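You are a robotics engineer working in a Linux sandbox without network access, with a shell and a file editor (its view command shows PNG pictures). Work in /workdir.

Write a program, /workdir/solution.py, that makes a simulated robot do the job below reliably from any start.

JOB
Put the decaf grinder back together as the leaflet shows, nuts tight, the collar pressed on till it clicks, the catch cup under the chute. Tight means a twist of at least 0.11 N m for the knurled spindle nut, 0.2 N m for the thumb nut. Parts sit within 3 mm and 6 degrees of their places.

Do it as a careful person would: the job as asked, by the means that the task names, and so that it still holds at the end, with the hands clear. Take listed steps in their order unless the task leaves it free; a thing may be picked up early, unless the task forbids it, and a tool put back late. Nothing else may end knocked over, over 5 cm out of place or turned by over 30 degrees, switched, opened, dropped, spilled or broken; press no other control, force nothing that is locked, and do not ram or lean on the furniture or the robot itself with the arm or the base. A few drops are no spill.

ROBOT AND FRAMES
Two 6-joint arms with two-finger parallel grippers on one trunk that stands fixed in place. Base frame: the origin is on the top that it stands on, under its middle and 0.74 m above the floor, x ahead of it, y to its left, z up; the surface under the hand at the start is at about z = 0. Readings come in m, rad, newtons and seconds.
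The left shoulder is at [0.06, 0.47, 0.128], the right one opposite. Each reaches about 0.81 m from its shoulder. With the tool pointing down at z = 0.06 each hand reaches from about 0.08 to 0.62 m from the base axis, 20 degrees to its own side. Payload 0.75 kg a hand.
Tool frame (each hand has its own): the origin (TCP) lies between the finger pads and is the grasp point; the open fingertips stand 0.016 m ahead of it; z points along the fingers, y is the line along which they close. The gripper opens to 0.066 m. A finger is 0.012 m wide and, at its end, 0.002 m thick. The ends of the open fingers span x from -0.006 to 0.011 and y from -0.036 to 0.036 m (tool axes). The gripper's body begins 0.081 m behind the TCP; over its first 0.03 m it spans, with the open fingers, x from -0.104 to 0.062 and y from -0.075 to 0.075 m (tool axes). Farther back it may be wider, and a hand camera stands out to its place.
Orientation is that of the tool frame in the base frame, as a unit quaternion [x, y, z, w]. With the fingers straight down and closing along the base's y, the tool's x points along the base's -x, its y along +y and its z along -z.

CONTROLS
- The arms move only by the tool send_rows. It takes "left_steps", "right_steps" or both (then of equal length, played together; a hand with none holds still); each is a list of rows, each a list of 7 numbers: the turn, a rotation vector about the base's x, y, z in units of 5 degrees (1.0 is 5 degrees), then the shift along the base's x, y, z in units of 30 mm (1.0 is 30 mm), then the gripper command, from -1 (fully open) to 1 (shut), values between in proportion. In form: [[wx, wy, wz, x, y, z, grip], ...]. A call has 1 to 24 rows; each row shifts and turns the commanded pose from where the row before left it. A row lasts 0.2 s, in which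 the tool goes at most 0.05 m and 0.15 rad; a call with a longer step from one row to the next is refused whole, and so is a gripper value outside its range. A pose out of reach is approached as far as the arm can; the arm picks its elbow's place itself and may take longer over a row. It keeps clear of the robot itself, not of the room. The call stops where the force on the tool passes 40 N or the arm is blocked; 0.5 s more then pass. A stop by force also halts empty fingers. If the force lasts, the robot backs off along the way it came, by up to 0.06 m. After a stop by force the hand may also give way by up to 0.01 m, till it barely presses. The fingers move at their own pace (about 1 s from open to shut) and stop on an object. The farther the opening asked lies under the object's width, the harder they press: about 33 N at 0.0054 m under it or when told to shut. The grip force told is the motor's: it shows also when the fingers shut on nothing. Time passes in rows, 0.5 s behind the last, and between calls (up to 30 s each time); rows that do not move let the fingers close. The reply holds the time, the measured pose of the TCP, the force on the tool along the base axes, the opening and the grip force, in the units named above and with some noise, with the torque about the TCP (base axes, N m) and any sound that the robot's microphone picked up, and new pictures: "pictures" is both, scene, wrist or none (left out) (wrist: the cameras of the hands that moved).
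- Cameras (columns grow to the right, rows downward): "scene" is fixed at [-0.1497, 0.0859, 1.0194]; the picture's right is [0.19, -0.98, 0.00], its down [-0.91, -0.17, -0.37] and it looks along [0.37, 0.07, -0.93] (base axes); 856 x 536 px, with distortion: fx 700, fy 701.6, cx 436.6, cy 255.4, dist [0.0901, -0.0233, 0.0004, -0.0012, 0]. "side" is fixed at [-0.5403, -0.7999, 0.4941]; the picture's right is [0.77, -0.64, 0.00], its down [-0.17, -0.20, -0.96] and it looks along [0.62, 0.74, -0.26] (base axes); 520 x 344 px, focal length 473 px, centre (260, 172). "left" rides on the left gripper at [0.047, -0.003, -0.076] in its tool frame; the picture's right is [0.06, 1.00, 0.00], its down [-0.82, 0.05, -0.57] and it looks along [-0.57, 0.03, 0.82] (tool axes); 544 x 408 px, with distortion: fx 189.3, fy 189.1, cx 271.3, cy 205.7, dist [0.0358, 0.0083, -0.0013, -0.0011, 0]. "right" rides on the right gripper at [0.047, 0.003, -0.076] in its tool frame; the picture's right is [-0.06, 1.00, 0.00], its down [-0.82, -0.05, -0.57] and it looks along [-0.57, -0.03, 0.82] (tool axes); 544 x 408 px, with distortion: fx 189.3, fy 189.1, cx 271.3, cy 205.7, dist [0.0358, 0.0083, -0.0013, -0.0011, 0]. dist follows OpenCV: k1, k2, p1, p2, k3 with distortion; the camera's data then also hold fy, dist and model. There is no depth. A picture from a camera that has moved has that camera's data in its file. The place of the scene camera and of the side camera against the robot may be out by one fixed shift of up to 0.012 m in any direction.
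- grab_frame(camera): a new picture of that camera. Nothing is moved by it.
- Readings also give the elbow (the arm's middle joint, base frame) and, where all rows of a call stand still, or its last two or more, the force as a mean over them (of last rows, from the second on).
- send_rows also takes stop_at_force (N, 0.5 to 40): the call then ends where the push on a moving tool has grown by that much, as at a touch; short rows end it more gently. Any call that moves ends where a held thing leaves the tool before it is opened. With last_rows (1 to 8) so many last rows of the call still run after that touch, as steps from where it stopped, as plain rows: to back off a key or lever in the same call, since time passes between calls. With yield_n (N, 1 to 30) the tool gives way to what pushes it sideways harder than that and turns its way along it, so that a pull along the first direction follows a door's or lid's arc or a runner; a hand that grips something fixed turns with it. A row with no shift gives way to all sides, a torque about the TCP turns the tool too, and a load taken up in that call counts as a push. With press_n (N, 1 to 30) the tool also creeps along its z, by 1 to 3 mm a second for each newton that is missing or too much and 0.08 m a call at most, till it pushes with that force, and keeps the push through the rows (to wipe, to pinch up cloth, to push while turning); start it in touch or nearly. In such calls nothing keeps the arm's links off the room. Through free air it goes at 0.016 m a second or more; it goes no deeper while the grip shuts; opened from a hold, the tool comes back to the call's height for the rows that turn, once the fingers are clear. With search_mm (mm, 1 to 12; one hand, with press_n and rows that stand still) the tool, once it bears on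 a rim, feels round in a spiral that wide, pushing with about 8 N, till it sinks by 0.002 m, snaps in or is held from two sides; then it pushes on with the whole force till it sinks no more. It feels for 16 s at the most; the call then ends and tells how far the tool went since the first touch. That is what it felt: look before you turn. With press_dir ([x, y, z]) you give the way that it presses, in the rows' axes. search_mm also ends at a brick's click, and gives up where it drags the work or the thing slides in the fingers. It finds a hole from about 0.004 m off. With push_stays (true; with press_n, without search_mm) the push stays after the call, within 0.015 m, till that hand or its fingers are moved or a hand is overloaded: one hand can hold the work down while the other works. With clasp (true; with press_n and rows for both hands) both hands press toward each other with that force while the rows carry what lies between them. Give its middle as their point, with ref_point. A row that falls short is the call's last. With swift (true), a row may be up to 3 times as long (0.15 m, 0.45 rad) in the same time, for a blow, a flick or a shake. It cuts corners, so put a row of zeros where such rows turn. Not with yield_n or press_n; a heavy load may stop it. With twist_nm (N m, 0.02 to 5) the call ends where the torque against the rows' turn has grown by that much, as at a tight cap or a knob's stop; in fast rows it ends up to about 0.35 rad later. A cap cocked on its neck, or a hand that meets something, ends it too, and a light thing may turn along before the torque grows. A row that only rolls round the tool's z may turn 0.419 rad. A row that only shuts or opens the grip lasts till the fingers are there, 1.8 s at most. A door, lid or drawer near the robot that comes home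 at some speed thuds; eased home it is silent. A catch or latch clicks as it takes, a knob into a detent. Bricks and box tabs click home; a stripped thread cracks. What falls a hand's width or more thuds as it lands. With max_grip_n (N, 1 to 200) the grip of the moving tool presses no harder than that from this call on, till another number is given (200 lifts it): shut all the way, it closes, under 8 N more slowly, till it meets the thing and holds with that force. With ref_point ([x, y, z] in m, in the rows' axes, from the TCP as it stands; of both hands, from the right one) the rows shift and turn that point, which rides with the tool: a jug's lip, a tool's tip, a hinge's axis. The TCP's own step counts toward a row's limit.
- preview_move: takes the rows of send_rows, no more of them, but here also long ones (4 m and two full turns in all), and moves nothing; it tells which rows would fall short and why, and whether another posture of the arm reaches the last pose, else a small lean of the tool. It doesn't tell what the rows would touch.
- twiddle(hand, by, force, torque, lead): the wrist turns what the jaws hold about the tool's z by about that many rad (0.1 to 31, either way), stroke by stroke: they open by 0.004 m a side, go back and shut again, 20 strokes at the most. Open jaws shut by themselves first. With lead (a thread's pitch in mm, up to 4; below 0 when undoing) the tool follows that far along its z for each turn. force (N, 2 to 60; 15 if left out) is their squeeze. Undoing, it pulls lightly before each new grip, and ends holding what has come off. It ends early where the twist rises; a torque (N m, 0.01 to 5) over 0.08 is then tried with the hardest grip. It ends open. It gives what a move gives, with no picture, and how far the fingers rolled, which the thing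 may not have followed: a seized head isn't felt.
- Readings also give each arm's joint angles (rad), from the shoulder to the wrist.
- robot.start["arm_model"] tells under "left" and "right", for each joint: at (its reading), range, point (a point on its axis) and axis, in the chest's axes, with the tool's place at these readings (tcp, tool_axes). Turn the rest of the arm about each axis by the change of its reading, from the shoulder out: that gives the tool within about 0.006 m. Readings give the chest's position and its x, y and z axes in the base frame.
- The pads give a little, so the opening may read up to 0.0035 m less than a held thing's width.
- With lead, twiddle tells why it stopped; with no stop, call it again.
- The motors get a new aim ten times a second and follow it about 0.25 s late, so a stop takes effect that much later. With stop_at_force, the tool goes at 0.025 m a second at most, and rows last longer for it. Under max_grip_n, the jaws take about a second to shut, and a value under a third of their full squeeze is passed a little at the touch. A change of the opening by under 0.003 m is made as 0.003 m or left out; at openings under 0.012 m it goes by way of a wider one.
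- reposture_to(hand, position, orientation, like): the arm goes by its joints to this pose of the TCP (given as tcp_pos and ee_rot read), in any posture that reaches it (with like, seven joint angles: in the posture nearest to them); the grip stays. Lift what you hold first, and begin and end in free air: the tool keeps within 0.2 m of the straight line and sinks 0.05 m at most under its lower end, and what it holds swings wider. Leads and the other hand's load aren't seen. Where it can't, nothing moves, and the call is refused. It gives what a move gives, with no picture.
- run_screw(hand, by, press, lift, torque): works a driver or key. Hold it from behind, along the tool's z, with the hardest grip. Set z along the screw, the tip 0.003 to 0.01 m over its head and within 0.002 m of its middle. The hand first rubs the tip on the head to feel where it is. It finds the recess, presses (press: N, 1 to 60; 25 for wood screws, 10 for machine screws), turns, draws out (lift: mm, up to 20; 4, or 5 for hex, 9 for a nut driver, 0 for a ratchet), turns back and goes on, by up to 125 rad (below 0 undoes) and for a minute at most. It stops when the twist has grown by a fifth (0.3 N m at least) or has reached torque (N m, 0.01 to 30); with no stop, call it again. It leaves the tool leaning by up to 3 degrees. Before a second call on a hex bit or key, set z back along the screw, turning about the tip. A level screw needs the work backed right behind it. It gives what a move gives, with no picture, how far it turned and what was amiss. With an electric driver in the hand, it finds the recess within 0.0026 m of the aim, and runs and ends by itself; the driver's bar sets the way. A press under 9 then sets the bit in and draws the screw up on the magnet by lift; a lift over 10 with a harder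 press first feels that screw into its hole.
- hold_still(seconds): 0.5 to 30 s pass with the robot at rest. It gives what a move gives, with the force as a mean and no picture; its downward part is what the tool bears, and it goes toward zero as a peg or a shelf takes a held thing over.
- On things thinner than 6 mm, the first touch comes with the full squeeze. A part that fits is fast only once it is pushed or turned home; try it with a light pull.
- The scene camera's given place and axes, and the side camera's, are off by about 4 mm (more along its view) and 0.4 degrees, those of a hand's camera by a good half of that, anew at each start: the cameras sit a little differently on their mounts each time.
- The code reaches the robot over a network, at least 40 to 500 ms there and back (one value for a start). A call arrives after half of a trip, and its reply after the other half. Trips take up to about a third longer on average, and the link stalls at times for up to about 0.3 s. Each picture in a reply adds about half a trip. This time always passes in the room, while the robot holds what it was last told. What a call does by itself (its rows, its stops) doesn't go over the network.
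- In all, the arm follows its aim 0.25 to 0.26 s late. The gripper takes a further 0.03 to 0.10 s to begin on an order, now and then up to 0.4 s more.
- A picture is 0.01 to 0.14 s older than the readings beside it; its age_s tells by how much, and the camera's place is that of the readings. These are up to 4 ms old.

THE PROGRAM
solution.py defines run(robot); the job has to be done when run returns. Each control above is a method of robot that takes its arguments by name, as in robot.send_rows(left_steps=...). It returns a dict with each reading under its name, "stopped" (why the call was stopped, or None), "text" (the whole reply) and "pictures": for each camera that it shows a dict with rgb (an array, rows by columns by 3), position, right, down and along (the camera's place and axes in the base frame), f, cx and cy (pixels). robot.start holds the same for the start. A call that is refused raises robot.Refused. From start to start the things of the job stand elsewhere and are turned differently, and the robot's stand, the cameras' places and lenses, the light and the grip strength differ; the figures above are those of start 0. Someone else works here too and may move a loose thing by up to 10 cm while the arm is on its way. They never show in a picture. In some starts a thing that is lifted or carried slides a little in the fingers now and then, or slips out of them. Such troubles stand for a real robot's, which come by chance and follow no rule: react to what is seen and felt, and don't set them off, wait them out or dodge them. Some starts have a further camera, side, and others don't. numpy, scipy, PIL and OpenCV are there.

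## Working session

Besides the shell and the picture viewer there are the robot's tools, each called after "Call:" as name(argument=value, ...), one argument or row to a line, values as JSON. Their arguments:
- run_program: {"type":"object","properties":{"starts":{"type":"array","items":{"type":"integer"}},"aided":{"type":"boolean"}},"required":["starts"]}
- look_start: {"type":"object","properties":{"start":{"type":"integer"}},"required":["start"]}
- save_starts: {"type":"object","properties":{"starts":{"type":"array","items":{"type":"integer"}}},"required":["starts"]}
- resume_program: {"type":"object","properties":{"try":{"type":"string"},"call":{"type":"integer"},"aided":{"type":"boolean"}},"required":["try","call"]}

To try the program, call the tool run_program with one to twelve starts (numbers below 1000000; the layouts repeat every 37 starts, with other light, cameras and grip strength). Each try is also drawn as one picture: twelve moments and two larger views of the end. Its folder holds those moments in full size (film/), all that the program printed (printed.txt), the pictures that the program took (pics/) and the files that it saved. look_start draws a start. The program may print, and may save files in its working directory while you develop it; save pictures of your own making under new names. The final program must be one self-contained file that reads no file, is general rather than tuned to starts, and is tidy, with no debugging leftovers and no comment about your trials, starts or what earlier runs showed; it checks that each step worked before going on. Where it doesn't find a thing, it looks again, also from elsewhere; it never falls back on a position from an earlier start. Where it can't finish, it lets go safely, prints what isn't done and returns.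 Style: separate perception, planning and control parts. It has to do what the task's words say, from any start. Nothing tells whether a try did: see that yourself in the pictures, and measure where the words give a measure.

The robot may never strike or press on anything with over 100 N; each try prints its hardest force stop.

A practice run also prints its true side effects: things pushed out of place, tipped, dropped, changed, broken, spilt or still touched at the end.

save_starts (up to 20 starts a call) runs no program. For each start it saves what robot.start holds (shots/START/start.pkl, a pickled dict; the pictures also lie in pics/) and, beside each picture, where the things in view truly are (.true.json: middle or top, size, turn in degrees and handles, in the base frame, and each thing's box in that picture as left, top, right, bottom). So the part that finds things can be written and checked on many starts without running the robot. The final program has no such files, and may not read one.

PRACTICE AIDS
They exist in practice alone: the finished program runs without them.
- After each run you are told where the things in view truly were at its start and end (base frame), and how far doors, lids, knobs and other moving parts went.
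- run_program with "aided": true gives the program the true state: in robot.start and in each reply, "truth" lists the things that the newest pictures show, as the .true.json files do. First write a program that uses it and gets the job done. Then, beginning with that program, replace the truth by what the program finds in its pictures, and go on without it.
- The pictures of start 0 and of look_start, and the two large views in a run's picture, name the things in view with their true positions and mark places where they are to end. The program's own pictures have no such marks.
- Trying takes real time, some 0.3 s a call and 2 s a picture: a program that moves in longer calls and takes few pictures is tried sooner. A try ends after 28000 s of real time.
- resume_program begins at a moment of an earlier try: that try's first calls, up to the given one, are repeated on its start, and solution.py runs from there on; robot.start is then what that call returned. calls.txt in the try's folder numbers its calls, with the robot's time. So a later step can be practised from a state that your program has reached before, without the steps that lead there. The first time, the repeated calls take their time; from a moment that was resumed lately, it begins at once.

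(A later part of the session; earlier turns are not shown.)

```bash
cd /workdir; cat src/g_bench.py
```

```text
# ======================================================================================================================
# Perception: what stands on the bench
# ======================================================================================================================

SURE_FIT, GOOD_FIT, FAIR_FIT, FAINT_FIT = 0.66, 0.46, 0.35, 0.27


@dataclass(eq=False)
class Thing:
    """A loose part on the table, and whether a hand's camera has measured it from near by."""
    kind: Kind
    spot: Spot
    measured: bool = False


class Bench:
    """What is known of the motor, the leaflet and the loose parts."""

    def __init__(self):
        self.survey = Survey()
        self.shape = Motor()
        self.motor = self.leaflet = None
        self.things, self.missed, self.clutter = [], [], []
        self.fitted = self.shape.fitted

    def solids(self, without=None, clutter=True):
        placed = [(thing.kind.solids, thing.spot.pose()) for thing in self.things if thing is not without]
        if self.motor is not None:
            placed.append((self.shape.solids, self.motor.pose()))
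            placed += [(step.kind.solids, self.motor.pose() @ step.at(step.seat)) for step in self.fitted]
        if self.leaflet is not None:
            placed.append(([Leaflet.solid], self.leaflet))
        return [solid.moved(place) for solids, place in placed for solid in solids] + (self.clutter if clutter else [])

    def _overhead(self, views):
        return Overhead(views, [*self.solids(clutter=False), *PLINTHS, TRUNK])

    def find_motor(self, view):
        """Looks for the motor anywhere in a view. Tells whether it is found."""
        for place in self._overhead([view]).motor_places():
            spots = [Spot(*place, yaw, spread=0.015, yaw_spread=0.08) for yaw in np.arange(0, 2 * np.pi, np.pi / 12)]
            fit, spot = max(((self.survey.measure(view, self.shape, spot), spot) for spot in spots), key=lambda pair: pair[0].quality)
            self.last = fit.quality
            if fit.quality > SURE_FIT and fit.share > 0.4:
                seen = view.camera @ fit.place
                self.motor = Spot(*seen[:2, 3], heading(seen[:, 0]))
                return self.sight_motor(view) is not None
        return False

    def take_stock(self, views, kinds):
        """Finds these loose parts anew, and the first time also all else that stands in the way."""
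        self.things = []
        if self.leaflet is None:
            self.leaflet = self._overhead(views).leaflet()
        overhead, missing = self._overhead(views), list(kinds)
        peaks = [(score, place, kind) for kind in set(kinds) for score, place in overhead.peaks(overhead.standing(kind), 6)]
        for score, place, kind in sorted(peaks, key=lambda peak: -peak[0]):
            if kind in missing and score > 0.17 and all(solid.gap([*place, 0.002]) > kind.radius / 2 for solid in self.solids()):
                missing.remove(kind)
                self.things.append(Thing(kind, Spot(*place, overhead.housing_yaw(place) if kind is HOUSING else 0.0)))
                self.things[-1].score = score
        if not self.clutter:
            self.clutter = self._overhead(views).clutter()

    def sight_fingers(self, view, opening):
        """Tells the survey how a hand's camera sits over its fingers."""
        screens, view.screens = view.screens, []
        fit = self.survey.measure(view, Fingers(opening), None)
        view.screens = screens
        if fit.quality > GOOD_FIT:
            self.survey.add(view, None, fit)

    def sight_motor(self, view):
        """Measures the motor. Returns its pose as this view has it, or None."""
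        fit = refit(view, self.shape, self.survey.measure(view, self.shape, self.motor))
        self.last = fit.quality, fit.share
        if fit.quality < GOOD_FIT or fit.share < 0.15:
            return None
        self.survey.add(view, self.motor, fit)
        return view.camera @ self.survey.measure(view, self.shape, self.motor).place

    def add_fitted(self, step):
        self.fitted.append(step)
        self.shape.cover(step, step.seat)

    def motor_touched(self):
        self.motor = Spot(*self.motor.value, spread=0.002, yaw_spread=0.015)

    def sight_thing(self, view, thing):
        """Measures a loose part from near by. Tells whether it is there.

        Faint edges will do where the part was missed before and the look round has found it again.
        """
        kind, (x, y, yaw) = thing.kind, thing.spot.value
        spots = [thing.spot]
        if not thing.measured:
            turns = np.arange(0, kind.period, 0.26) if kind is SWEEPER else [0.0]
            spots = [Spot(x, y, yaw + turn, spread=0.006, yaw_spread=0.08) for turn in turns]
        fit, spot = max(((self.survey.measure(view, kind, spot), spot) for spot in spots), key=lambda pair: pair[0].quality)
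        fit = refit(view, kind, fit)
        faint = any(other.kind is kind and gap(other.spot.value, (x, y)) < 0.01 for other in self.missed)
        self.last = fit.quality
        if fit.quality < (FAINT_FIT if faint else FAIR_FIT if thing.measured else GOOD_FIT):
            self.missed.append(thing)
            return False
        self.survey.add(view, spot, fit)
        thing.spot, thing.measured = spot, True
        return True

    def sight_load(self, view, kind, held, proof):
        """The pose of a part in the fingers, and whether a fit as good as proof shows it to have left the pose held."""
        from_pinch = adjoint(inverse(held) @ pose(shift=carry(held, [0, 0, (kind.tip + kind.height) / 2])))
        firm, loose = (from_pinch @ np.diag(np.square(spread)) @ from_pinch.T for spread in (
            [0.004, 0.008, 0.04, 0.0005, 0.0003, 0.0005], [0.005, 0.1, 0.06, 0.0025, 0.0004, 0.004]))
        guess = inverse(view.rig.mount()) @ held
        near, far = fit_shape(view, kind, guess, firm), fit_shape(view, kind, guess, loose)
        shift = np.sqrt(np.mean(np.square(Outline(view, kind, guess).outward_motion @ twist_between(guess, far.place))))
        self.last = near.quality, far.quality, shift, twist_between(guess, far.place)
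        pivot = np.hypot(*twist_between(guess, far.place)[:2])
        gain = far.quality - near.quality
        if far.quality > proof and (shift > 2.5 and gain > 0.08 or pivot > 0.12 and gain > 0.25):
            return view.rig.mount() @ far.place, True
        if near.quality < FAIR_FIT:
            return held, False
        from_top = adjoint(upright(z=kind.rims[0, 1]))
        jitter = from_top @ np.diag(np.square([0.04, 0.04, 0.002, 0.0002, 0.0002, 0.0002])) @ from_top.T
        ray = near.place[:3, :3].T @ near.place[:3, 3] + [0, 0, kind.rims[0, 1]]
        jitter[3:, 3:] += 0.015 ** 2 * np.outer(ray, ray)
        seen, information = near.measurement(jitter)
        miss = seen + twist_between(guess, near.place)
        return held @ twisted(np.linalg.solve(np.linalg.inv(firm) + information, information @ miss)), False
```

```bash
cd /workdir; cat src/k_plan.py
```

```text
# ======================================================================================================================
# Planning: grasps, places to hand a part over, and routes
# ======================================================================================================================

class Room:
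    """The solids that one arm has to keep clear of. Its own margins may be used up where nothing else will do."""
    EASY, MARGIN = 0.015, 0.005
    # Elbow angles: a straighter arm sags and sticks too much to feel with, or to go round a nut.
    SUPPLE, STRETCHED = 1.0, 0.72

    def __init__(self, arm, solids):
        self.arm, self.fitting_costs = arm, {}
        self.normals = np.concatenate([solid.normals for solid in solids] + [[[0, 0, 1]]]).astype(np.float32)
        self.offsets = np.concatenate([solid.offsets for solid in solids] + [[0]]).astype(np.float32)
        self.firsts = np.cumsum([0] + [len(solid.offsets) for solid in solids])

    def gaps(self, joints, opening, cargo=None):
        """The gap that the arm leaves to each solid, and last to the table. Cargo is points in the tool frame."""
        tool = self.arm.rig.tool(joints)
        centres, radii = arm_balls(self.arm.side, joints, tool, opening)
        if cargo is not None:
            centres, radii = np.r_[centres, carry(tool, cargo)], np.r_[radii, np.zeros(len(cargo))]
        beyond = self.normals @ centres.T.astype(np.float32) + self.offsets[:, None]
        return (np.maximum.reduceat(beyond, self.firsts) - radii).min(axis=1)

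    def cost(self, tools, opening, margin=MARGIN):
        """How awkward these tool poses are; infinite if one of them is out of reach or not free."""
        total, least = 0.0, 0.0
        for tool in tools:
            joints = self.arm.rig.joints(tool)
            room = joint_room(joints)
            if room < 0 or (least := min(least, *(gaps := self.gaps(joints, opening)))) < -margin:
                return np.inf
            total += 2 * np.square(np.clip(1 - gaps / self.EASY, 0, 1)).sum() + 6 * max(0, 0.2 - room)
            total += 0.4 * abs(joints[3]) + 0.15 * abs(joints[5]) + 10 * max(0, self.SUPPLE - joints[2])
        return total / len(tools) + (6 - 3 * least / MM if least else 0)

    def raised(self, joints, height):
        """The same posture with the tool at least this high, drawn in and turned up as far as the reach asks."""
        tool = self.arm.rig.tool(joints)
        if tool[2, 3] >= height:
            return joints
        inward = (SHOULDER[self.arm.side] - tool[:3, 3]) * [1, 1, 0]
        for share in np.arange(0, 0.6, 0.03):
            above = self.arm.rig.joints(pose(shift=share * inward) @ lifted(tool, height - tool[2, 3]))
            if above[2] > JOINTS_LOW[2] + 0.1:
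                break
        above[5] = joints[5] + wrapped(above[5] - joints[5])
        return np.clip(above, JOINTS_LOW, JOINTS_HIGH)

    def _leg(self, start, end, opening, cargo):
        """The lowest course between two postures that has room to spare, or else the roomiest; and that room."""
        ends = [(self.arm.rig.tool(joints)[:3, 3], self.gaps(joints, opening, cargo) - 2 * MM) for joints in (start, end)]
        options = []
        for height in np.arange(0.06, 0.4, 0.03):
            stops = [start, self.raised(start, height), self.raised(end, height), end]
            course = np.concatenate([np.linspace(a, b, 2 + int(np.abs((b - a) * [1, 1, 1, .5, .5, .3]).max() / 0.04))[1:]
                                     for a, b in zip(stops, stops[1:])])
            options.append((course, min(self._spare(joints, opening, cargo, ends) for joints in course)))
            if options[-1][1] >= 0:
                break
        return max(options, key=lambda option: option[1])

    def route(self, goal, opening, cargo=None):
        """Close-set postures that lead to a tool pose, if need be by way of a drawn-in one; else None."""
        start, end = self.arm.joints, self.arm.rig.joints(goal)
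        best, best_spare = self._leg(start, end, opening, cargo)
        for share, wrist in product((0.5, 0.0, 1.0), (end, start)):
            if best_spare > -0.004:
                break
            via = backward(self.arm.side, rest_pose(self.arm.side))
            via[0], via[5] = start[0] + share * (end[0] - start[0]), wrist[5]
            courses, spares = zip(self._leg(start, via, opening, cargo), self._leg(via, end, opening, cargo))
            spare = min(*spares, self.gaps(via, opening, cargo).min() - 0.022)
            if spare > best_spare:
                best, best_spare = np.concatenate(courses), spare
        return best if best_spare > -0.012 else None

    def way_out(self, opening, cargo):
        """The pose a little higher, and maybe to one side, that leaves the arm most room."""
        def room_at(tool):
            joints = self.arm.rig.joints(tool)
            return np.minimum(self.gaps(joints, opening, cargo), 0.04).sum() + min(0.0, joint_room(joints))

        shifts = [(0, 0, 0.03), *circle(0.03, 0.02, 8)]
        return max((pose(shift=shift) @ self.arm.tool for shift in shifts), key=room_at)

    def _spare(self, joints, opening, cargo, ends):
        """By how much a posture on a route keeps its distance, which may be less near the route's ends."""
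        place = self.arm.rig.tool(joints)[:3, 3]
        wanted = np.min([gaps + 0.15 * np.linalg.norm(place - end) for end, gaps in ends], axis=0)
        return (self.gaps(joints, opening, cargo) - np.minimum(wanted, 0.022)).min()


def open_width(kind):
    return min(kind.width + 0.016, FULL_OPENING)


def release_width(kind):
    return min(kind.width + (0.006 if kind is CUP else 0.01), FULL_OPENING)


def grasp_pose(kind, place, yaw, tilt, lift=0.0):
    """The tool pose that takes a part standing at a place. A nut is taken on the axis that the wrist rolls about."""
    low = kind.tip + lift + abs(np.sin(tilt)) * (0.0067 if tilt > 0 else 0.0037)
    middle = (low + kind.height) / 2
    across = 0.0 if kind in (SPINDLE_NUT, THUMB_NUT) and not tilt else 2 * MM
    return pointing_down(carry(place, [0, 0, middle]), yaw, tilt) @ pose(shift=(-across, 0, (middle - low) / np.cos(tilt) - FINGERTIP))


def nut_grasp(step, motor, yaw, tilt, lean):
    """The tool pose that takes a nut on its post. lean swings the whole hand toward its shoulder, whatever the yaw."""
    place = motor @ step.at(step.seat + step.LIFT)
    middle = carry(place, [0, 0, 0.7 * step.kind.height])
    ahead = heading(middle - SHOULDER["left"])
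    swing = pose(lean * np.array([np.sin(ahead), -np.cos(ahead), 0]), middle) @ pose(shift=-middle)
    return swing @ grasp_pose(step.kind, place, yaw, tilt, 0.012 * lean)


def withdrawn(tool, height):
    """A tool pose drawn up by a height; a hand that leans forward is also drawn back."""
    back = -tool[:3, 2] * [1, 1, 0] * (0.8 if tool[2, 0] < 0 else 0.0)
    return pose(shift=height * (back + [0, 0, 1])) @ tool


def rise(kind):
    """How far above its grasp the hand waits to look at a part."""
    return kind.height - kind.tip + 0.03


def rest_pose(side):
    """Where an idle hand waits: drawn in, and high above all that stands on the bench."""
    yaw = 0.0 if side == "left" else 0.75
    return pointing_down(SHOULDER[side] * [1, 1, 0] + [0.2 * np.cos(yaw), 0.2 * np.sin(yaw), 0.27], yaw)


def tilt_cost(tilt):
    """A hand that leans forward sees its work at a flat angle."""
    return 2 * abs(tilt) + 12 * max(0.0, tilt - 0.2) ** 2


@dataclass
class Plan:
    """How an arm takes a part, and where it sets it down first if it cannot fit it as it is taken.

    skew: the angle between the fingers and the sweeper's vanes.
    """
    cost: float
    arm: object
    kind: Kind
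    yaw: float
    tilt: float
    lift: float
    skew: float = 0.0
    relay: np.ndarray = None

    def grasp(self, place):
        return grasp_pose(self.kind, place, self.yaw, self.tilt, self.lift)

    def held(self, place):
        return inverse(self.grasp(place)) @ place

    def lookout(self, place):
        return withdrawn(self.grasp(place), rise(self.kind))

    def resembles(self, other):
        return self.arm is other.arm and abs(wrapped(self.yaw - other.yaw)) < 0.4 and abs(self.tilt - other.tilt) < 0.15


def easiest_first(plans):
    return sorted((plan for plan in plans if plan.cost < np.inf), key=lambda plan: plan.cost)


class Planner:
    YAWS = np.arange(-np.pi, np.pi, np.pi / 12)
    # Ways to hold a part: the hand's tilt, and how much higher than usual the fingers take it.
    GRIPS = list(product((0.0, -0.2, 0.2, -0.4, 0.4, -0.6, 0.6, 0.75, 0.9, 1.1), [0.0]))
    FITTING_GRIPS = {Screwing: list(product((0.0, 0.2, 0.3, 0.4), [0.0])),
                     Sliding: list(product(np.arange(-6, 12) / 10, [0.0, 0.012]))}
    # Views of the motor that show how an arm differs from its readings: out, sideways, height, yaw and tilt.
    MOTOR_VIEWS = {"left": ((0.02, 0, 0.27, 0, 0), (0, 0.05, 0.22, -1.2, 0), (0.02, -0.05, 0.22, 1.2, 0),
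                            (-0.08, 0, 0.22, 0, 0.35), (0.02, 0, 0.21, -2, -0.1), (-0.06, 0.06, 0.24, -0.6, -0.2)),
                   "right": ((-0.08, 0, 0.24, 0, 0), (-0.1, 0.08, 0.2, -0.8, 0), (-0.1, -0.08, 0.2, 0.8, 0.2),
                             (-0.16, 0, 0.16, 0, 0.3))}
    # Views that cover the bench: x, y and yaw.
    BENCH_VIEWS = {"left": ((0.13, 0.22, 0), (0.32, 0.36, -1.5), (0.3, 0.52, -1.5)),
                   "right": ((0.42, -0.1, 0.6), (0.45, -0.24, 0.3), (0.33, -0.12, 1.5), (0.14, -0.17, 0), (0.3, -0.28, 1.5))}

    def __init__(self, bench, arms):
        self.bench, self.arms = bench, arms

    def other(self, arm):
        return self.arms["left" if arm.side == "right" else "right"]

    def room(self, arm, without=None, other_rests=True):
        other = self.other(arm)
        tool = rest_pose(other.side) if other_rests else other.tool
        centres, radii = arm_balls(other.side, other.rig.joints(tool), tool, FULL_OPENING)
        bones = [Solid(corners(centre - radius, centre + radius)) for centre, radius in zip(centres, radii) if radius > 0.02]
        hand = Solid(corners((-0.105, -0.075, -0.15), (0.063, 0.075, FINGERTIP))).moved(tool)
        return Room(arm, [*self.bench.solids(without), *KEEP_OUT, TRUNK, *bones, hand])

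    def grasps(self, room, kind, place, grips, firm=True):
        """All free grasps of a part at a place, the easiest first. A firm one takes the sweeper at its vanes' ends."""
        yaws = self.YAWS
        if kind is SWEEPER:
            yaws = heading(place[:, 0]) + (self.YAWS[::6] if firm else self.YAWS)
        elif kind is HOUSING:
            yaws = heading(place[:, 0]) + np.add.outer([0, np.pi], np.outer([-1, 1], [0.3, 0.55, 0.8, 1.05])).ravel()
        plans = []
        for yaw, (tilt, lift) in product(yaws, grips):
            skew = round(wrapped(yaw - heading(place[:, 0]), kind.period), 3) if kind is SWEEPER else 0.0
            plan = Plan(tilt_cost(tilt) + 3 * bool(lift) + 4 * bool(skew), room.arm, kind, yaw, tilt, lift, skew)
            plan.cost += room.cost([plan.grasp(place), plan.lookout(place)], open_width(kind))
            plans.append(replace(plan, lift=-0.7 * MM) if skew else plan)
        return easiest_first(plans)

    def placing(self, room, kind, held, path, turns=YAWS):
        """The cost of the easiest way to bring a held part along a path of poses, and the part's turn for it."""
        costs = [room.cost([place @ upright(yaw=turn) @ inverse(held) for place in path[::-1]], release_width(kind))
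                 for turn in turns]
        return min(costs), turns[np.argmin(costs)]

    def fitting(self, room, step, held, tilt):
        """The same for the path of a step. A nut begins early in the arc of its strokes."""
        path = [self.bench.motor.pose() @ place for place in step.path()]
        if not isinstance(step, Screwing):
            turns = {HOUSING: (0, np.pi), CUP: np.arange(0, 2 * np.pi, 0.08)}.get(step.kind, self.YAWS)
            return self.placing(room, step.kind, held, path, turns)
        first, last = self.arc(room, step, tilt)
        if first - last < 0.9:
            return np.inf, 0.0
        yaws = np.linspace(first, last, 11)[:5]
        cost, turn = self.placing(room, step.kind, held, path, yaws - heading(-(path[0] @ inverse(held))[:3, 0]))
        return cost + 10 / (first - last) - 1.8, turn

    def _direct(self, room, step, place):
        """Plans by which one arm takes a part from a place and fits it."""
        known, plans = room.fitting_costs, self.grasps(room, step.kind, place, self.FITTING_GRIPS.get(type(step), self.GRIPS))
        for plan in plans:
            key = (plan.tilt, plan.lift, plan.yaw if step.kind is HOUSING else None)
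            if key not in known:
                known[key] = self.fitting(room, step, plan.held(place), plan.tilt)[0]
            plan.cost += known[key] + (8 if plan.tilt and isinstance(step, Screwing) else 0.5 * tilt_cost(plan.tilt))
        return easiest_first(plans)

    def _relays(self, rooms, fitters, step, thing):
        """Plans by which an arm moves a part to a free place from where one of the fitters can go on."""
        kind, place, plans = step.kind, thing.spot.pose(), []
        for room in rooms:
            grasps = self.grasps(room, kind, place, self.GRIPS, firm=False)[:40]
            firsts = list({plan.tilt: plan for plan in grasps[::-1]}.values())[::-1][:3]
            for spot in self._free_places(room, kind)[:12] if grasps else []:
                spot = spot @ upright(yaw=thing.spot.value[2])
                costs = [self.placing(room, kind, plan.held(place), [lifted(spot, HOVER), spot])[0] for plan in firsts]
                if min(costs) == np.inf or not (onward := [plan for fitter in fitters for plan in self._direct(fitter, step, spot)]):
                    continue
                rest = dict(zip([plan.tilt for plan in firsts], np.array(costs) + min(plan.cost for plan in onward)))
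                plans += [replace(plan, cost=plan.cost + rest.get(plan.tilt, np.inf) + 1, relay=spot) for plan in grasps]
                if min(rest.values()) < min(cost for fitter in fitters for cost in fitter.fitting_costs.values()) + 3:
                    break
        return plans

    def _free_places(self, room, kind):
        """Bare places on the table, first those that are roomy and in easy reach of this arm and the left one."""
        points = np.array(list(product(np.arange(0.08, 0.5, 0.015), np.arange(-0.2, 0.5, 0.015), [0.005])))
        gaps = np.maximum.reduceat(room.normals @ points.T + room.offsets[:, None], room.firsts)[:-1].min(axis=0)
        gaps -= np.hypot(*kind.corners[:, :2].T).max()
        reaches = np.array([np.linalg.norm((points - SHOULDER[side])[:, :2], axis=1) for side in (room.arm.side, "left")])
        strain = (np.maximum(reaches - 0.47, 0) + np.maximum(0.3 - reaches, 0)).sum(axis=0) - np.minimum(gaps, 0.06)
        places = []
        for point in points[[k for k in np.argsort(strain) if gaps[k] > 0.018]]:
            if all(gap(point, other) > 0.04 for other in places):
                places.append(point)
        return [upright(*point[:2]) for point in places]

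    def arc(self, room, step, tilt, lean=0.0):
        """The first and last yaw of the longest clockwise stroke that a hand can give a nut."""
        motor = self.bench.motor.pose()
        ahead = heading(carry(motor, [*step.place, 0]) - SHOULDER[room.arm.side])
        runs = [[]]
        for yaw in ahead + np.arange(2.7, -2.71, -0.1):
            tool = nut_grasp(step, motor, yaw, tilt, lean)
            free = room.cost([tool, lifted(tool, step.start - step.seat)], release_width(step.kind), 0.0) < np.inf
            if free and room.arm.rig.joints(tool)[2] > room.STRETCHED:
                runs[-1].append(yaw)
            else:
                runs.append([])
        longest = max(runs, key=len) or [ahead]
        return longest[0], longest[-1]

    def lean(self, arm, step):
        """The least lean with which an arm reaches a nut on its post without being stretched."""
        for lean in np.arange(0, 0.25, 0.01):
            if arm.rig.joints(nut_grasp(step, self.bench.motor.pose(), 0.0, 0.0, lean))[2] > Room.STRETCHED + 0.08:
                break
        return lean

    def _lookout(self, room, place, yaw, tilt):
        """A free tool pose at a place, or drawn in from it as far as needed; else None."""
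        inward = (SHOULDER[room.arm.side] - place) * [1, 1, 0]
        for share in np.arange(0, 0.6, 0.03):
            tool = pointing_down(place + share * inward, yaw, tilt)
            if room.cost([tool], FULL_OPENING) < 1.2 and room.gaps(room.arm.rig.joints(tool), FULL_OPENING).min() > 0.03:
                return tool
        return None

    def tour(self, arm, number):
        """Poses from which a hand sees the motor, if its place is known, and the bench. They differ with the number."""
        wishes = [((x, y, 0.24), yaw, 0.0) for x, y, yaw in self.BENCH_VIEWS[arm.side]]
        if self.bench.motor is not None:
            centre = carry(self.bench.motor.pose(), [0, 0.015, 0])
            ahead = heading(centre - SHOULDER[arm.side])
            wishes = [(carry(upright(*centre[:2], yaw=ahead), view[:3]), ahead + view[3], view[4])
                      for view in self.MOTOR_VIEWS[arm.side]] + wishes
        room, change = self.room(arm), np.sin(2.4 * number)
        tools = [self._lookout(room, np.add(place, [0.04 * change, 0, 0]), yaw + 0.3 * change, tilt) for place, yaw, tilt in wishes]
        return [tool for tool in tools if tool is not None]

    def peek(self, thing):
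        """An arm, and a pose from which it sees a part from near by; else None."""
        options = []
        for arm in self.arms.values():
            room = self.room(arm)
            for height, yaw, tilt in product((0.07, 0.11), self.YAWS[::2], (0.0, -0.4, 0.4, 0.8)):
                tool = pointing_down(carry(thing.spot.pose(), [0, 0, thing.kind.height]), yaw, tilt) @ upright(z=-height)
                options.append((room.cost([tool], FULL_OPENING, 0.0) + tilt_cost(tilt) + 20 * height, arm, tool))
        cost, arm, tool = min(options, key=lambda option: option[0])
        return (arm, tool) if cost < np.inf else None

    def parking(self, arm, kind, held, wished=None):
        """The pose on the table, as wished or else at a free place, to which an arm can bring its part; else None."""
        room, options = self.room(arm), []
        cargo = carry(held, kind.corners)
        for place in ([] if wished is None else [wished]) + self._free_places(room, kind)[:20]:
            cost, turn = self.placing(room, kind, held, [lifted(place, HOVER), lifted(place, 4 * MM)])
            end = place @ upright(yaw=turn)
            if cost < np.inf and room.route(lifted(end, HOVER) @ inverse(held), kind.width, cargo) is not None:
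                options.append((cost, end))
                if place is wished or cost < 4:
                    return end
        return min(options, key=lambda option: option[0], default=(np.inf, None))[1]

    def plans(self, step, thing):
        """All ways to get a part to its place, the easiest first."""
        rooms = [self.room(self.arms[side], thing) for side in SIDES]
        fitters = rooms if isinstance(step, Sliding) else rooms[:1]
        plans = [plan for room in fitters for plan in self._direct(room, step, thing.spot.pose())]
        if min((plan.cost for plan in plans), default=np.inf) > 5:
            plans += self._relays(rooms, fitters, step, thing)
        return easiest_first(plans)
```

```bash
cd /workdir; cat src/m_arm.py
```

```text
# ======================================================================================================================
# Control: one arm
# ======================================================================================================================

class Lag:
    """A Kalman filter for how far an aim must lead each joint: a sag, plus play in the way that it turns.

    Both have a fixed part, and a part that grows with the lever of the hand's weight about that joint.
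    """
    FIRST = np.array([[0, 0, 2.8, 0], [9, 75, 8, 22], [0, 0, 6, 0], [0, 0, 2.5, 0], [-1, 0, 4, 0], [0, 0, 2.8, 0]]) * 1e-3
    SPREAD = np.array([[2, 0, 1, 0], [8, 20, 3, 8], [8, 30, 2, 5], [2, 30, 1, 0], [4, 30, 1, 5], [2, 0, 1, 0]]) * 1e-3
    JOINT_SCATTER, TOOL_SCATTER = 0.001, np.array([0.002] * 3 + [0.0005] * 3)

    def __init__(self, side):
        self.side = side
        self.state, self.doubt = self.FIRST.flatten(), np.diag(self.SPREAD.flatten() ** 2)

    def _terms(self, joints, way):
        tool, twists = joint_twists(self.side, joints)
        levers = tool[2, :3] @ (twists[3:] + np.cross(twists[:3].T, [0, 0, -HAND / 2]).T)
        return block_diag(*np.c_[np.ones(6), levers, way, way * np.abs(levers)])

    def lead(self, joints, way):
        return self._terms(joints, way) @ self.state

    def learn(self, joints, way, lead, known, travel):
        """Takes in the lead of the joints that are known to have turned, after a move of some length."""
        drift = self.SPREAD * [0, 0, min(0.03 + 0.4 * travel, 0.3), 0]
        drift[:, 0] = 0.0007 + min(0.01 * travel, 0.003)
        self.doubt += np.diag(drift.flatten() ** 2)
        terms = self._terms(joints, way)[known]
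        scatter = (np.linalg.pinv(joint_twists(self.side, joints)[1]) * self.TOOL_SCATTER)[known]
        variance = terms @ self.doubt @ terms.T + scatter @ scatter.T + self.JOINT_SCATTER ** 2 * np.eye(len(terms))
        gain = self.doubt @ terms.T @ np.linalg.inv(variance)
        self.state += gain @ (lead[known] - terms @ self.state)
        self.doubt -= gain @ terms @ self.doubt


class Arm:
    """Moves one arm to true poses. Its joints stick, so each command leads its joint in the way that it is to turn."""
    ROW_SHIFT, ROW_TURN = 0.04, 0.125
    LEVERS = np.array([0.04, 0.04, 0.02, 1.0, 1.0, 0.5])
    STIFFNESS = np.array([280.0, 280.0, 280.0, 60.0, 60.0, 25.0])
    TURNING_BACK = np.array([0.0, 0.9, 0.4, 0.0, 0.0, 0.0]) * MM

    def __init__(self, robot, side):
        self.robot, self.side, self.rig, self.lag = robot, side, ArmRig(side), Lag(side)
        self.heard = ""
        self._read(robot.start)
        self.aim, self.way, self.anchored = self.joints.copy(), np.zeros(6), False
        self.grip = -1.0
        self.camera_offset = self.reading[:3, 3] - self._tool_in(robot.start["pictures"][side])[:3, 3]

    def _read(self, reply):
        self.reply = reply
        self.reading = pose(Rotation.from_quat(reply[self.side + "_ee_rot"]).as_rotvec(), reply[self.side + "_tcp_pos"])
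        self.joints = np.delete(reply[self.side + "_joint angles"], 2)
        tool, twists = joint_twists(self.side, self.joints)
        self.joints += np.linalg.pinv(twists[3:]) @ twist_between(tool, self.reading)[3:]
        self.opening = reply[self.side + "_opening"]
        self.force = np.array(reply[self.side + "_wrist_force"])
        self.twist = -self.reading[:3, 2] @ reply[self.side + "_wrist_torque"]
        self.heard += reply.get("heard") or ""

    def _tool_in(self, picture):
        return given_pose(picture) @ inverse(camera_mount(self.side))

    @property
    def tool(self):
        return self.rig.tool(self.joints)

    def view(self):
        picture = self.robot.grab_frame(camera=self.side)["pictures"][self.side]
        self.joints = backward(self.side, pose(shift=self.camera_offset) @ self._tool_in(picture))
        view = View(picture, self.rig, self.joints)
        view.screens = [(FINGER_SOLID, inverse(self.rig.mount()) @ frame) for frame in finger_poses(self.opening)]
        return view

    def _rows(self, aims, most_turn=0.148, most_shift=0.049):
        rows, last = [], forward(self.side, self.aim)
        for aim in aims:
            now = forward(self.side, aim)
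            turn, shift = turn_of(now[:3, :3] @ last[:3, :3].T), now[:3, 3] - last[:3, 3]
            count = 1 + int(max(np.linalg.norm(turn) / most_turn, np.linalg.norm(shift) / most_shift))
            rows += [[*map(float, np.r_[turn / np.radians(5), shift / 0.03] / count), float(self.grip)]] * count
            last = now
        return rows

    def send(self, aims, most_turn=0.148, **options):
        """Sends joint aims, one to a row. Tells whether the robot stopped short."""
        rows = self._rows(aims, most_turn)
        for first in range(0, len(rows), 24):
            self._read(self.robot.send_rows(**{self.side + "_steps": rows[first:first + 24]}, pictures="none", **options))
            if self.reply["stopped"] or "out of reach" in self.reply["text"]:
                slipped = "left the tool" in (self.reply["stopped"] or "")
                self.anchor()
                if slipped:
                    raise Slipped(f"a part has slipped out of the {self.side} hand")
                return True
        self.aim = np.array(aims[-1])
        return False

    def anchor(self):
        """Rows only shift the robot's aim; this sets it outright, to where it holds the arm as it stands."""
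        self.way = np.zeros(6)
        self.aim = self.joints + self.lag.lead(self.joints, self.way)
        tool = forward(self.side, self.aim)
        try:
            self._read(self.robot.reposture_to(hand=self.side, position=tool[:3, 3].tolist(),
                                               orientation=Rotation.from_matrix(tool[:3, :3]).as_quat().tolist(),
                                               like=self.reply[self.side + "_joint angles"]))
            self.anchored = True
        except self.robot.Refused:
            self.anchored = False

    def can_reach(self, course):
        """Whether the robot would let the arm go through these joint readings."""
        stops = np.array(course)[np.unique(np.linspace(0, len(course) - 1, 12).astype(int))]
        reply = self.robot.preview_move(**{self.side + "_steps": self._rows(stops, np.inf, np.inf)})
        return "every row is in reach" in reply["text"]

    def follow(self, course, learn=True, **options):
        """Goes through joint readings, one to a row. With learn, the arm must end in free air."""
        start, rest, run = self.joints, self.joints, np.zeros(6)
        aims, aim = [], self.aim
        for joints in course:
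            turning = np.abs(joints - rest) > np.where((joints - rest) * self.way < 0, 8e-4, 1e-6)
            way = np.where(turning, np.sign(joints - rest), self.way)
            if not aims and (way != self.way).any():
                aims.append(np.where(way != self.way, rest + self.lag.lead(rest, way), aim))
            run = np.where(way == self.way, run, 0) + np.abs(joints - rest) * turning
            self.way, rest = way, np.where(turning, joints, rest)
            aim = np.where(turning, joints + self.lag.lead(joints, way), aim)
            aims.append(aim)
        stopped = self.send(aims, **options)
        if learn and self.anchored and not stopped:
            self.lag.learn(self.joints, self.way, self.aim - self.joints, run > 8e-4, np.abs(self.joints - start).max())
        return stopped

    def travel(self, course, pace=1.0, **options):
        """Goes through close-set joint readings at a share of full speed, easing in and out."""
        course = np.array([self.joints, *course])
        tools = [forward(self.side, joints) for joints in course]
        steps = np.array([twist_between(*pair) for pair in zip(tools, tools[1:])])
        lengths = np.maximum(np.linalg.norm(steps[:, :3], axis=1) / self.ROW_TURN, np.linalg.norm(steps[:, 3:], axis=1) / self.ROW_SHIFT)
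        marks = np.r_[0, np.cumsum(lengths / pace + 1e-9)]
        stations = [marks[-1]]
        while (stride := min(1, 0.12 + 0.8 * (marks[-1] - stations[-1]), 0.4 + 0.4 * stations[-1])) < stations[-1]:
            stations.append(stations[-1] - stride)
        return self.follow(np.array([np.interp(stations[::-1], marks, column) for column in course.T]).T, **options)

    def glide(self, tool, pace=0.5, **options):
        """Goes straight to a true pose."""
        start = self.tool
        twist = twist_between(start, tool)
        return self.travel([self.rig.joints(start @ twisted(share * twist)) for share in np.linspace(0, 1, 11)[1:]], pace, **options)

    def miss(self, tool):
        return np.linalg.norm(twist_between(self.tool, tool) * self.LEVERS)

    def step(self, tool, **options):
        """A short move to a true pose. The sticky joints turn back only where the others cannot make up for them."""
        twists = joint_twists(self.side, self.joints + self.rig.value[:6])[1] * self.LEVERS[:, None]
        miss = twist_between(self.tool, tool) * self.LEVERS

        def cost(change):
            return np.linalg.norm(miss - twists @ change) + self.TURNING_BACK @ (change * self.way < 0)

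        choices = [twists * [1, shoulder, elbow, 1, 1, 1] for shoulder, elbow in product((0, 1), repeat=2)]
        change = min((np.linalg.solve(used.T @ used + 0.012 ** 2 * np.eye(6), used.T @ miss) for used in choices), key=cost)
        shares = np.linspace(0, 1, 3 + int(np.linalg.norm(miss) / 0.003))[1:]
        return self.follow([self.joints + change * share for share in shares], **options)

    def sink_to(self, tool, tolerance=0.0006, slack=0.0015, tries=9):
        """Comes down to a true pose in ever shorter steps, which trim the rest. It may end too low by slack."""
        for _ in range(tries):
            above = self.tool[2, 3] - tool[2, 3]
            if -slack < above < 0.6 * slack and self.miss(lifted(tool, above)) < tolerance:
                break
            self.step(lifted(tool, 0.3 * above if above > 0.003 else above if -slack < above < 0 else 0.0))
        return self.miss(tool)

    def feel(self, shift, stride=0.002, give=0.003):
        """Shifts the aim in short steps, till the tool stays behind by give. Tells whether it went the whole way.

        Nothing is trimmed on the way, so that what the tool meets can guide it.
        """
        start, joints, length = self.tool, self.joints, np.linalg.norm(shift)
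        change = self.rig.joints(pose(shift=shift) @ start) - joints
        moving = (change * self.way > 0) | (np.abs(change) > 0.003)
        rest = self.aim - self.lag.lead(joints, self.way)
        self.way, lags = np.where(moving, np.sign(change), self.way), [0.0]
        for share in np.linspace(0, 1, 1 + int(np.ceil(length / stride - 0.01)))[1:]:
            change = moving * (self.rig.joints(pose(shift=share * shift) @ start) - joints)
            stopped = self.send([rest + change + self.lag.lead(joints + change, self.way)])
            lags.append(share * length - (self.tool - start)[:3, 3] @ shift / length)
            if stopped or lags[-1] > give and lags[-2] > give - 0.9 * stride:
                return False
        return True

    def push(self, force, rest):
        """Loads the joints, from an aim at which they rest, so that the tool pushes with a force and no torque."""
        tool, twists = joint_twists(self.side, self.joints)
        return self.send([rest + twists[3:].T @ tool[:3, :3].T @ force / self.STIFFNESS])

    def is_held_down(self):
        """Pulls up lightly, and tells whether the tool stays."""
        self.anchor()
        height = self.tool[2, 3]
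        self.send([self.aim] * 5, press_n=2.0, press_dir=[0.0, 0.0, 1.0])
        stays = self.tool[2, 3] < height + 0.004
        self.anchor()
        return stays

    def roll(self, angle, fast=False, **options):
        """Turns the last joint alone."""
        self.way[5] = np.sign(angle)
        angles = np.linspace(0, angle, 2 + int(abs(angle) / (0.4 if fast else 0.145)))[1:]
        return self.send(self.aim + np.outer(angles, np.eye(6)[5]), 0.41, **options)

    def open_to(self, opening):
        self.grip = float(np.clip(1 - 2 * opening / FULL_OPENING, -1, 1))
        self.send([self.aim])


class NutRunner:
    """Runs a nut down its post with one hand, stroke by stroke, and tightens it.

    arc: the yaws between which the hand, with this lean, is free to roll clockwise.
    locate: a function that measures the motor's pose, given the height of the nut.
    """

    def __init__(self, arm, step, lean, arc, locate):
        self.arm, self.step, self.lean, self.arc, self.locate = arm, step, lean, arc, locate
        self.motor = None
        self.turned, self.needed = 0.0, 2 * np.pi * (step.start - step.seat) / step.PITCH
        self.idle_twists = [0.05]

    @property
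    def yaw(self):
        return np.mean(self.arc) + wrapped(heading(-self.arm.tool[:3, 0]) - np.mean(self.arc))

    @property
    def idle(self):
        """The twist that the joint's own friction shows."""
        return np.clip(np.median(self.idle_twists), 0.04, 0.14)

    def swing(self, angle, fast=False, **options):
        """Turns the hand by its last joint alone if that points at the nut, else by all joints about the post."""
        arm, post = self.arm, self.motor @ self.step.at(0)
        tool, yaw = arm.tool, self.yaw
        upright_over_post = np.hypot(*tool[:2, 2]) < 0.05 and gap(tool[:3, 3], post[:3, 3]) < 0.0022
        if upright_over_post or self.lean and self.turned:
            stopped = arm.roll(angle, fast, **options)
        else:
            angles = np.linspace(0, angle, 2 + int(abs(angle) / arm.ROW_TURN))[1:]
            course = [arm.rig.joints(post @ upright(yaw=each) @ inverse(post) @ tool) for each in angles]
            stopped = arm.follow(course, learn=False, **options)
        if arm.grip == 1:
            self.turned += yaw - self.yaw
        return stopped

    def engage(self, motor, last_yaw):
        """Gives the nut its first stroke, as it was brought. Tells whether the thread has taken it."""
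        self.motor, self.turned = motor, 0.0
        self.swing(-((self.yaw - last_yaw) % (2 * np.pi)), twist_nm=0.15)
        return self.arm.is_held_down()

    def _grasp(self, yaw):
        return nut_grasp(self.step, self.motor, yaw, 0.0, self.lean)

    def regrip(self, look):
        """Opens, turns back, and takes the nut anew. Where the hand is far off, it comes down afresh from above."""
        arm, step = self.arm, self.step
        tolerance, slack = (0.0018, 0.003) if self.lean else (0.0009, 0.0018)
        for tries in range(4):
            arm.open_to(release_width(step.kind))
            afresh = tries or np.linalg.norm(twist_between(arm.tool, self._grasp(self.yaw))[:2]) > 0.07
            if afresh:
                arm.glide(lifted(self._grasp(self.yaw), 0.02), pace=0.3)
            self.swing(self.arc[0] - self.yaw, fast=True)
            if look or afresh:
                self.motor = self.locate(max(step.seat, step.start - step.PITCH * self.turned / (2 * np.pi)))
            if arm.sink_to(self._grasp(self.arc[0]), tolerance, slack, tries=7 if afresh else 5) < 0.004:
                arm.open_to(0.0)
            if abs(arm.opening - step.kind.width) < 0.004:
                return
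        raise Stuck(f"the fingers do not find the {step.kind.name} on its post")

    def stroke(self):
        """Turns the nut as far as the hand can, fast while its seat is far. Tells whether it met resistance."""
        free = min(self.yaw - self.arc[1], self.needed - 2.5 - self.turned)
        stopped = free > 0.3 and self.swing(-free, fast=True, twist_nm=0.15)
        if not stopped and self.yaw > self.arc[1] + 0.3:
            stopped = self.swing(self.arc[1] - self.yaw, twist_nm=0.1)
        if stopped or self.turned > self.needed - 4 and self.arm.twist > self.idle + 0.2:
            return True
        self.idle_twists.append(self.arm.twist)
        return False

    def wring(self, wanted):
        """Turns on by little steps, till the twist is as wanted or the fingers slide. Returns the highest twist."""
        arm = self.arm
        start, twists = arm.tool[:3, 3], [0.0]
        while len(twists) < 16 and self.yaw > self.arc[1] and gap(arm.tool[:3, 3], start) < 0.002 and twists[-1] < wanted:
            if self.swing(-0.05):
                break
            twists.append(arm.twist - self.idle)
        self.last = twists
        return max(twists)

    def run(self):
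        """Ends with the nut tight and still in the fingers."""
        step, firm_tries, look = self.step, 0, True
        for count in range(40):
            self.regrip(look or count % 3 == 0)
            before, twist = self.turned, 0.0
            try:
                look = self.stroke()
                if look and (self.turned > self.needed - 4 or self.turned < before + 0.6):
                    twist = self.wring(step.twist + 0.1)
            except Slipped:
                look = True
            firm_tries += twist > step.twist + 0.04
            if twist > step.twist + 0.1 and not self.lean or firm_tries == 2:
                return
            if self.turned > self.needed + 15:
                break
        raise Stuck(f"the {step.kind.name} does not get tight")
```

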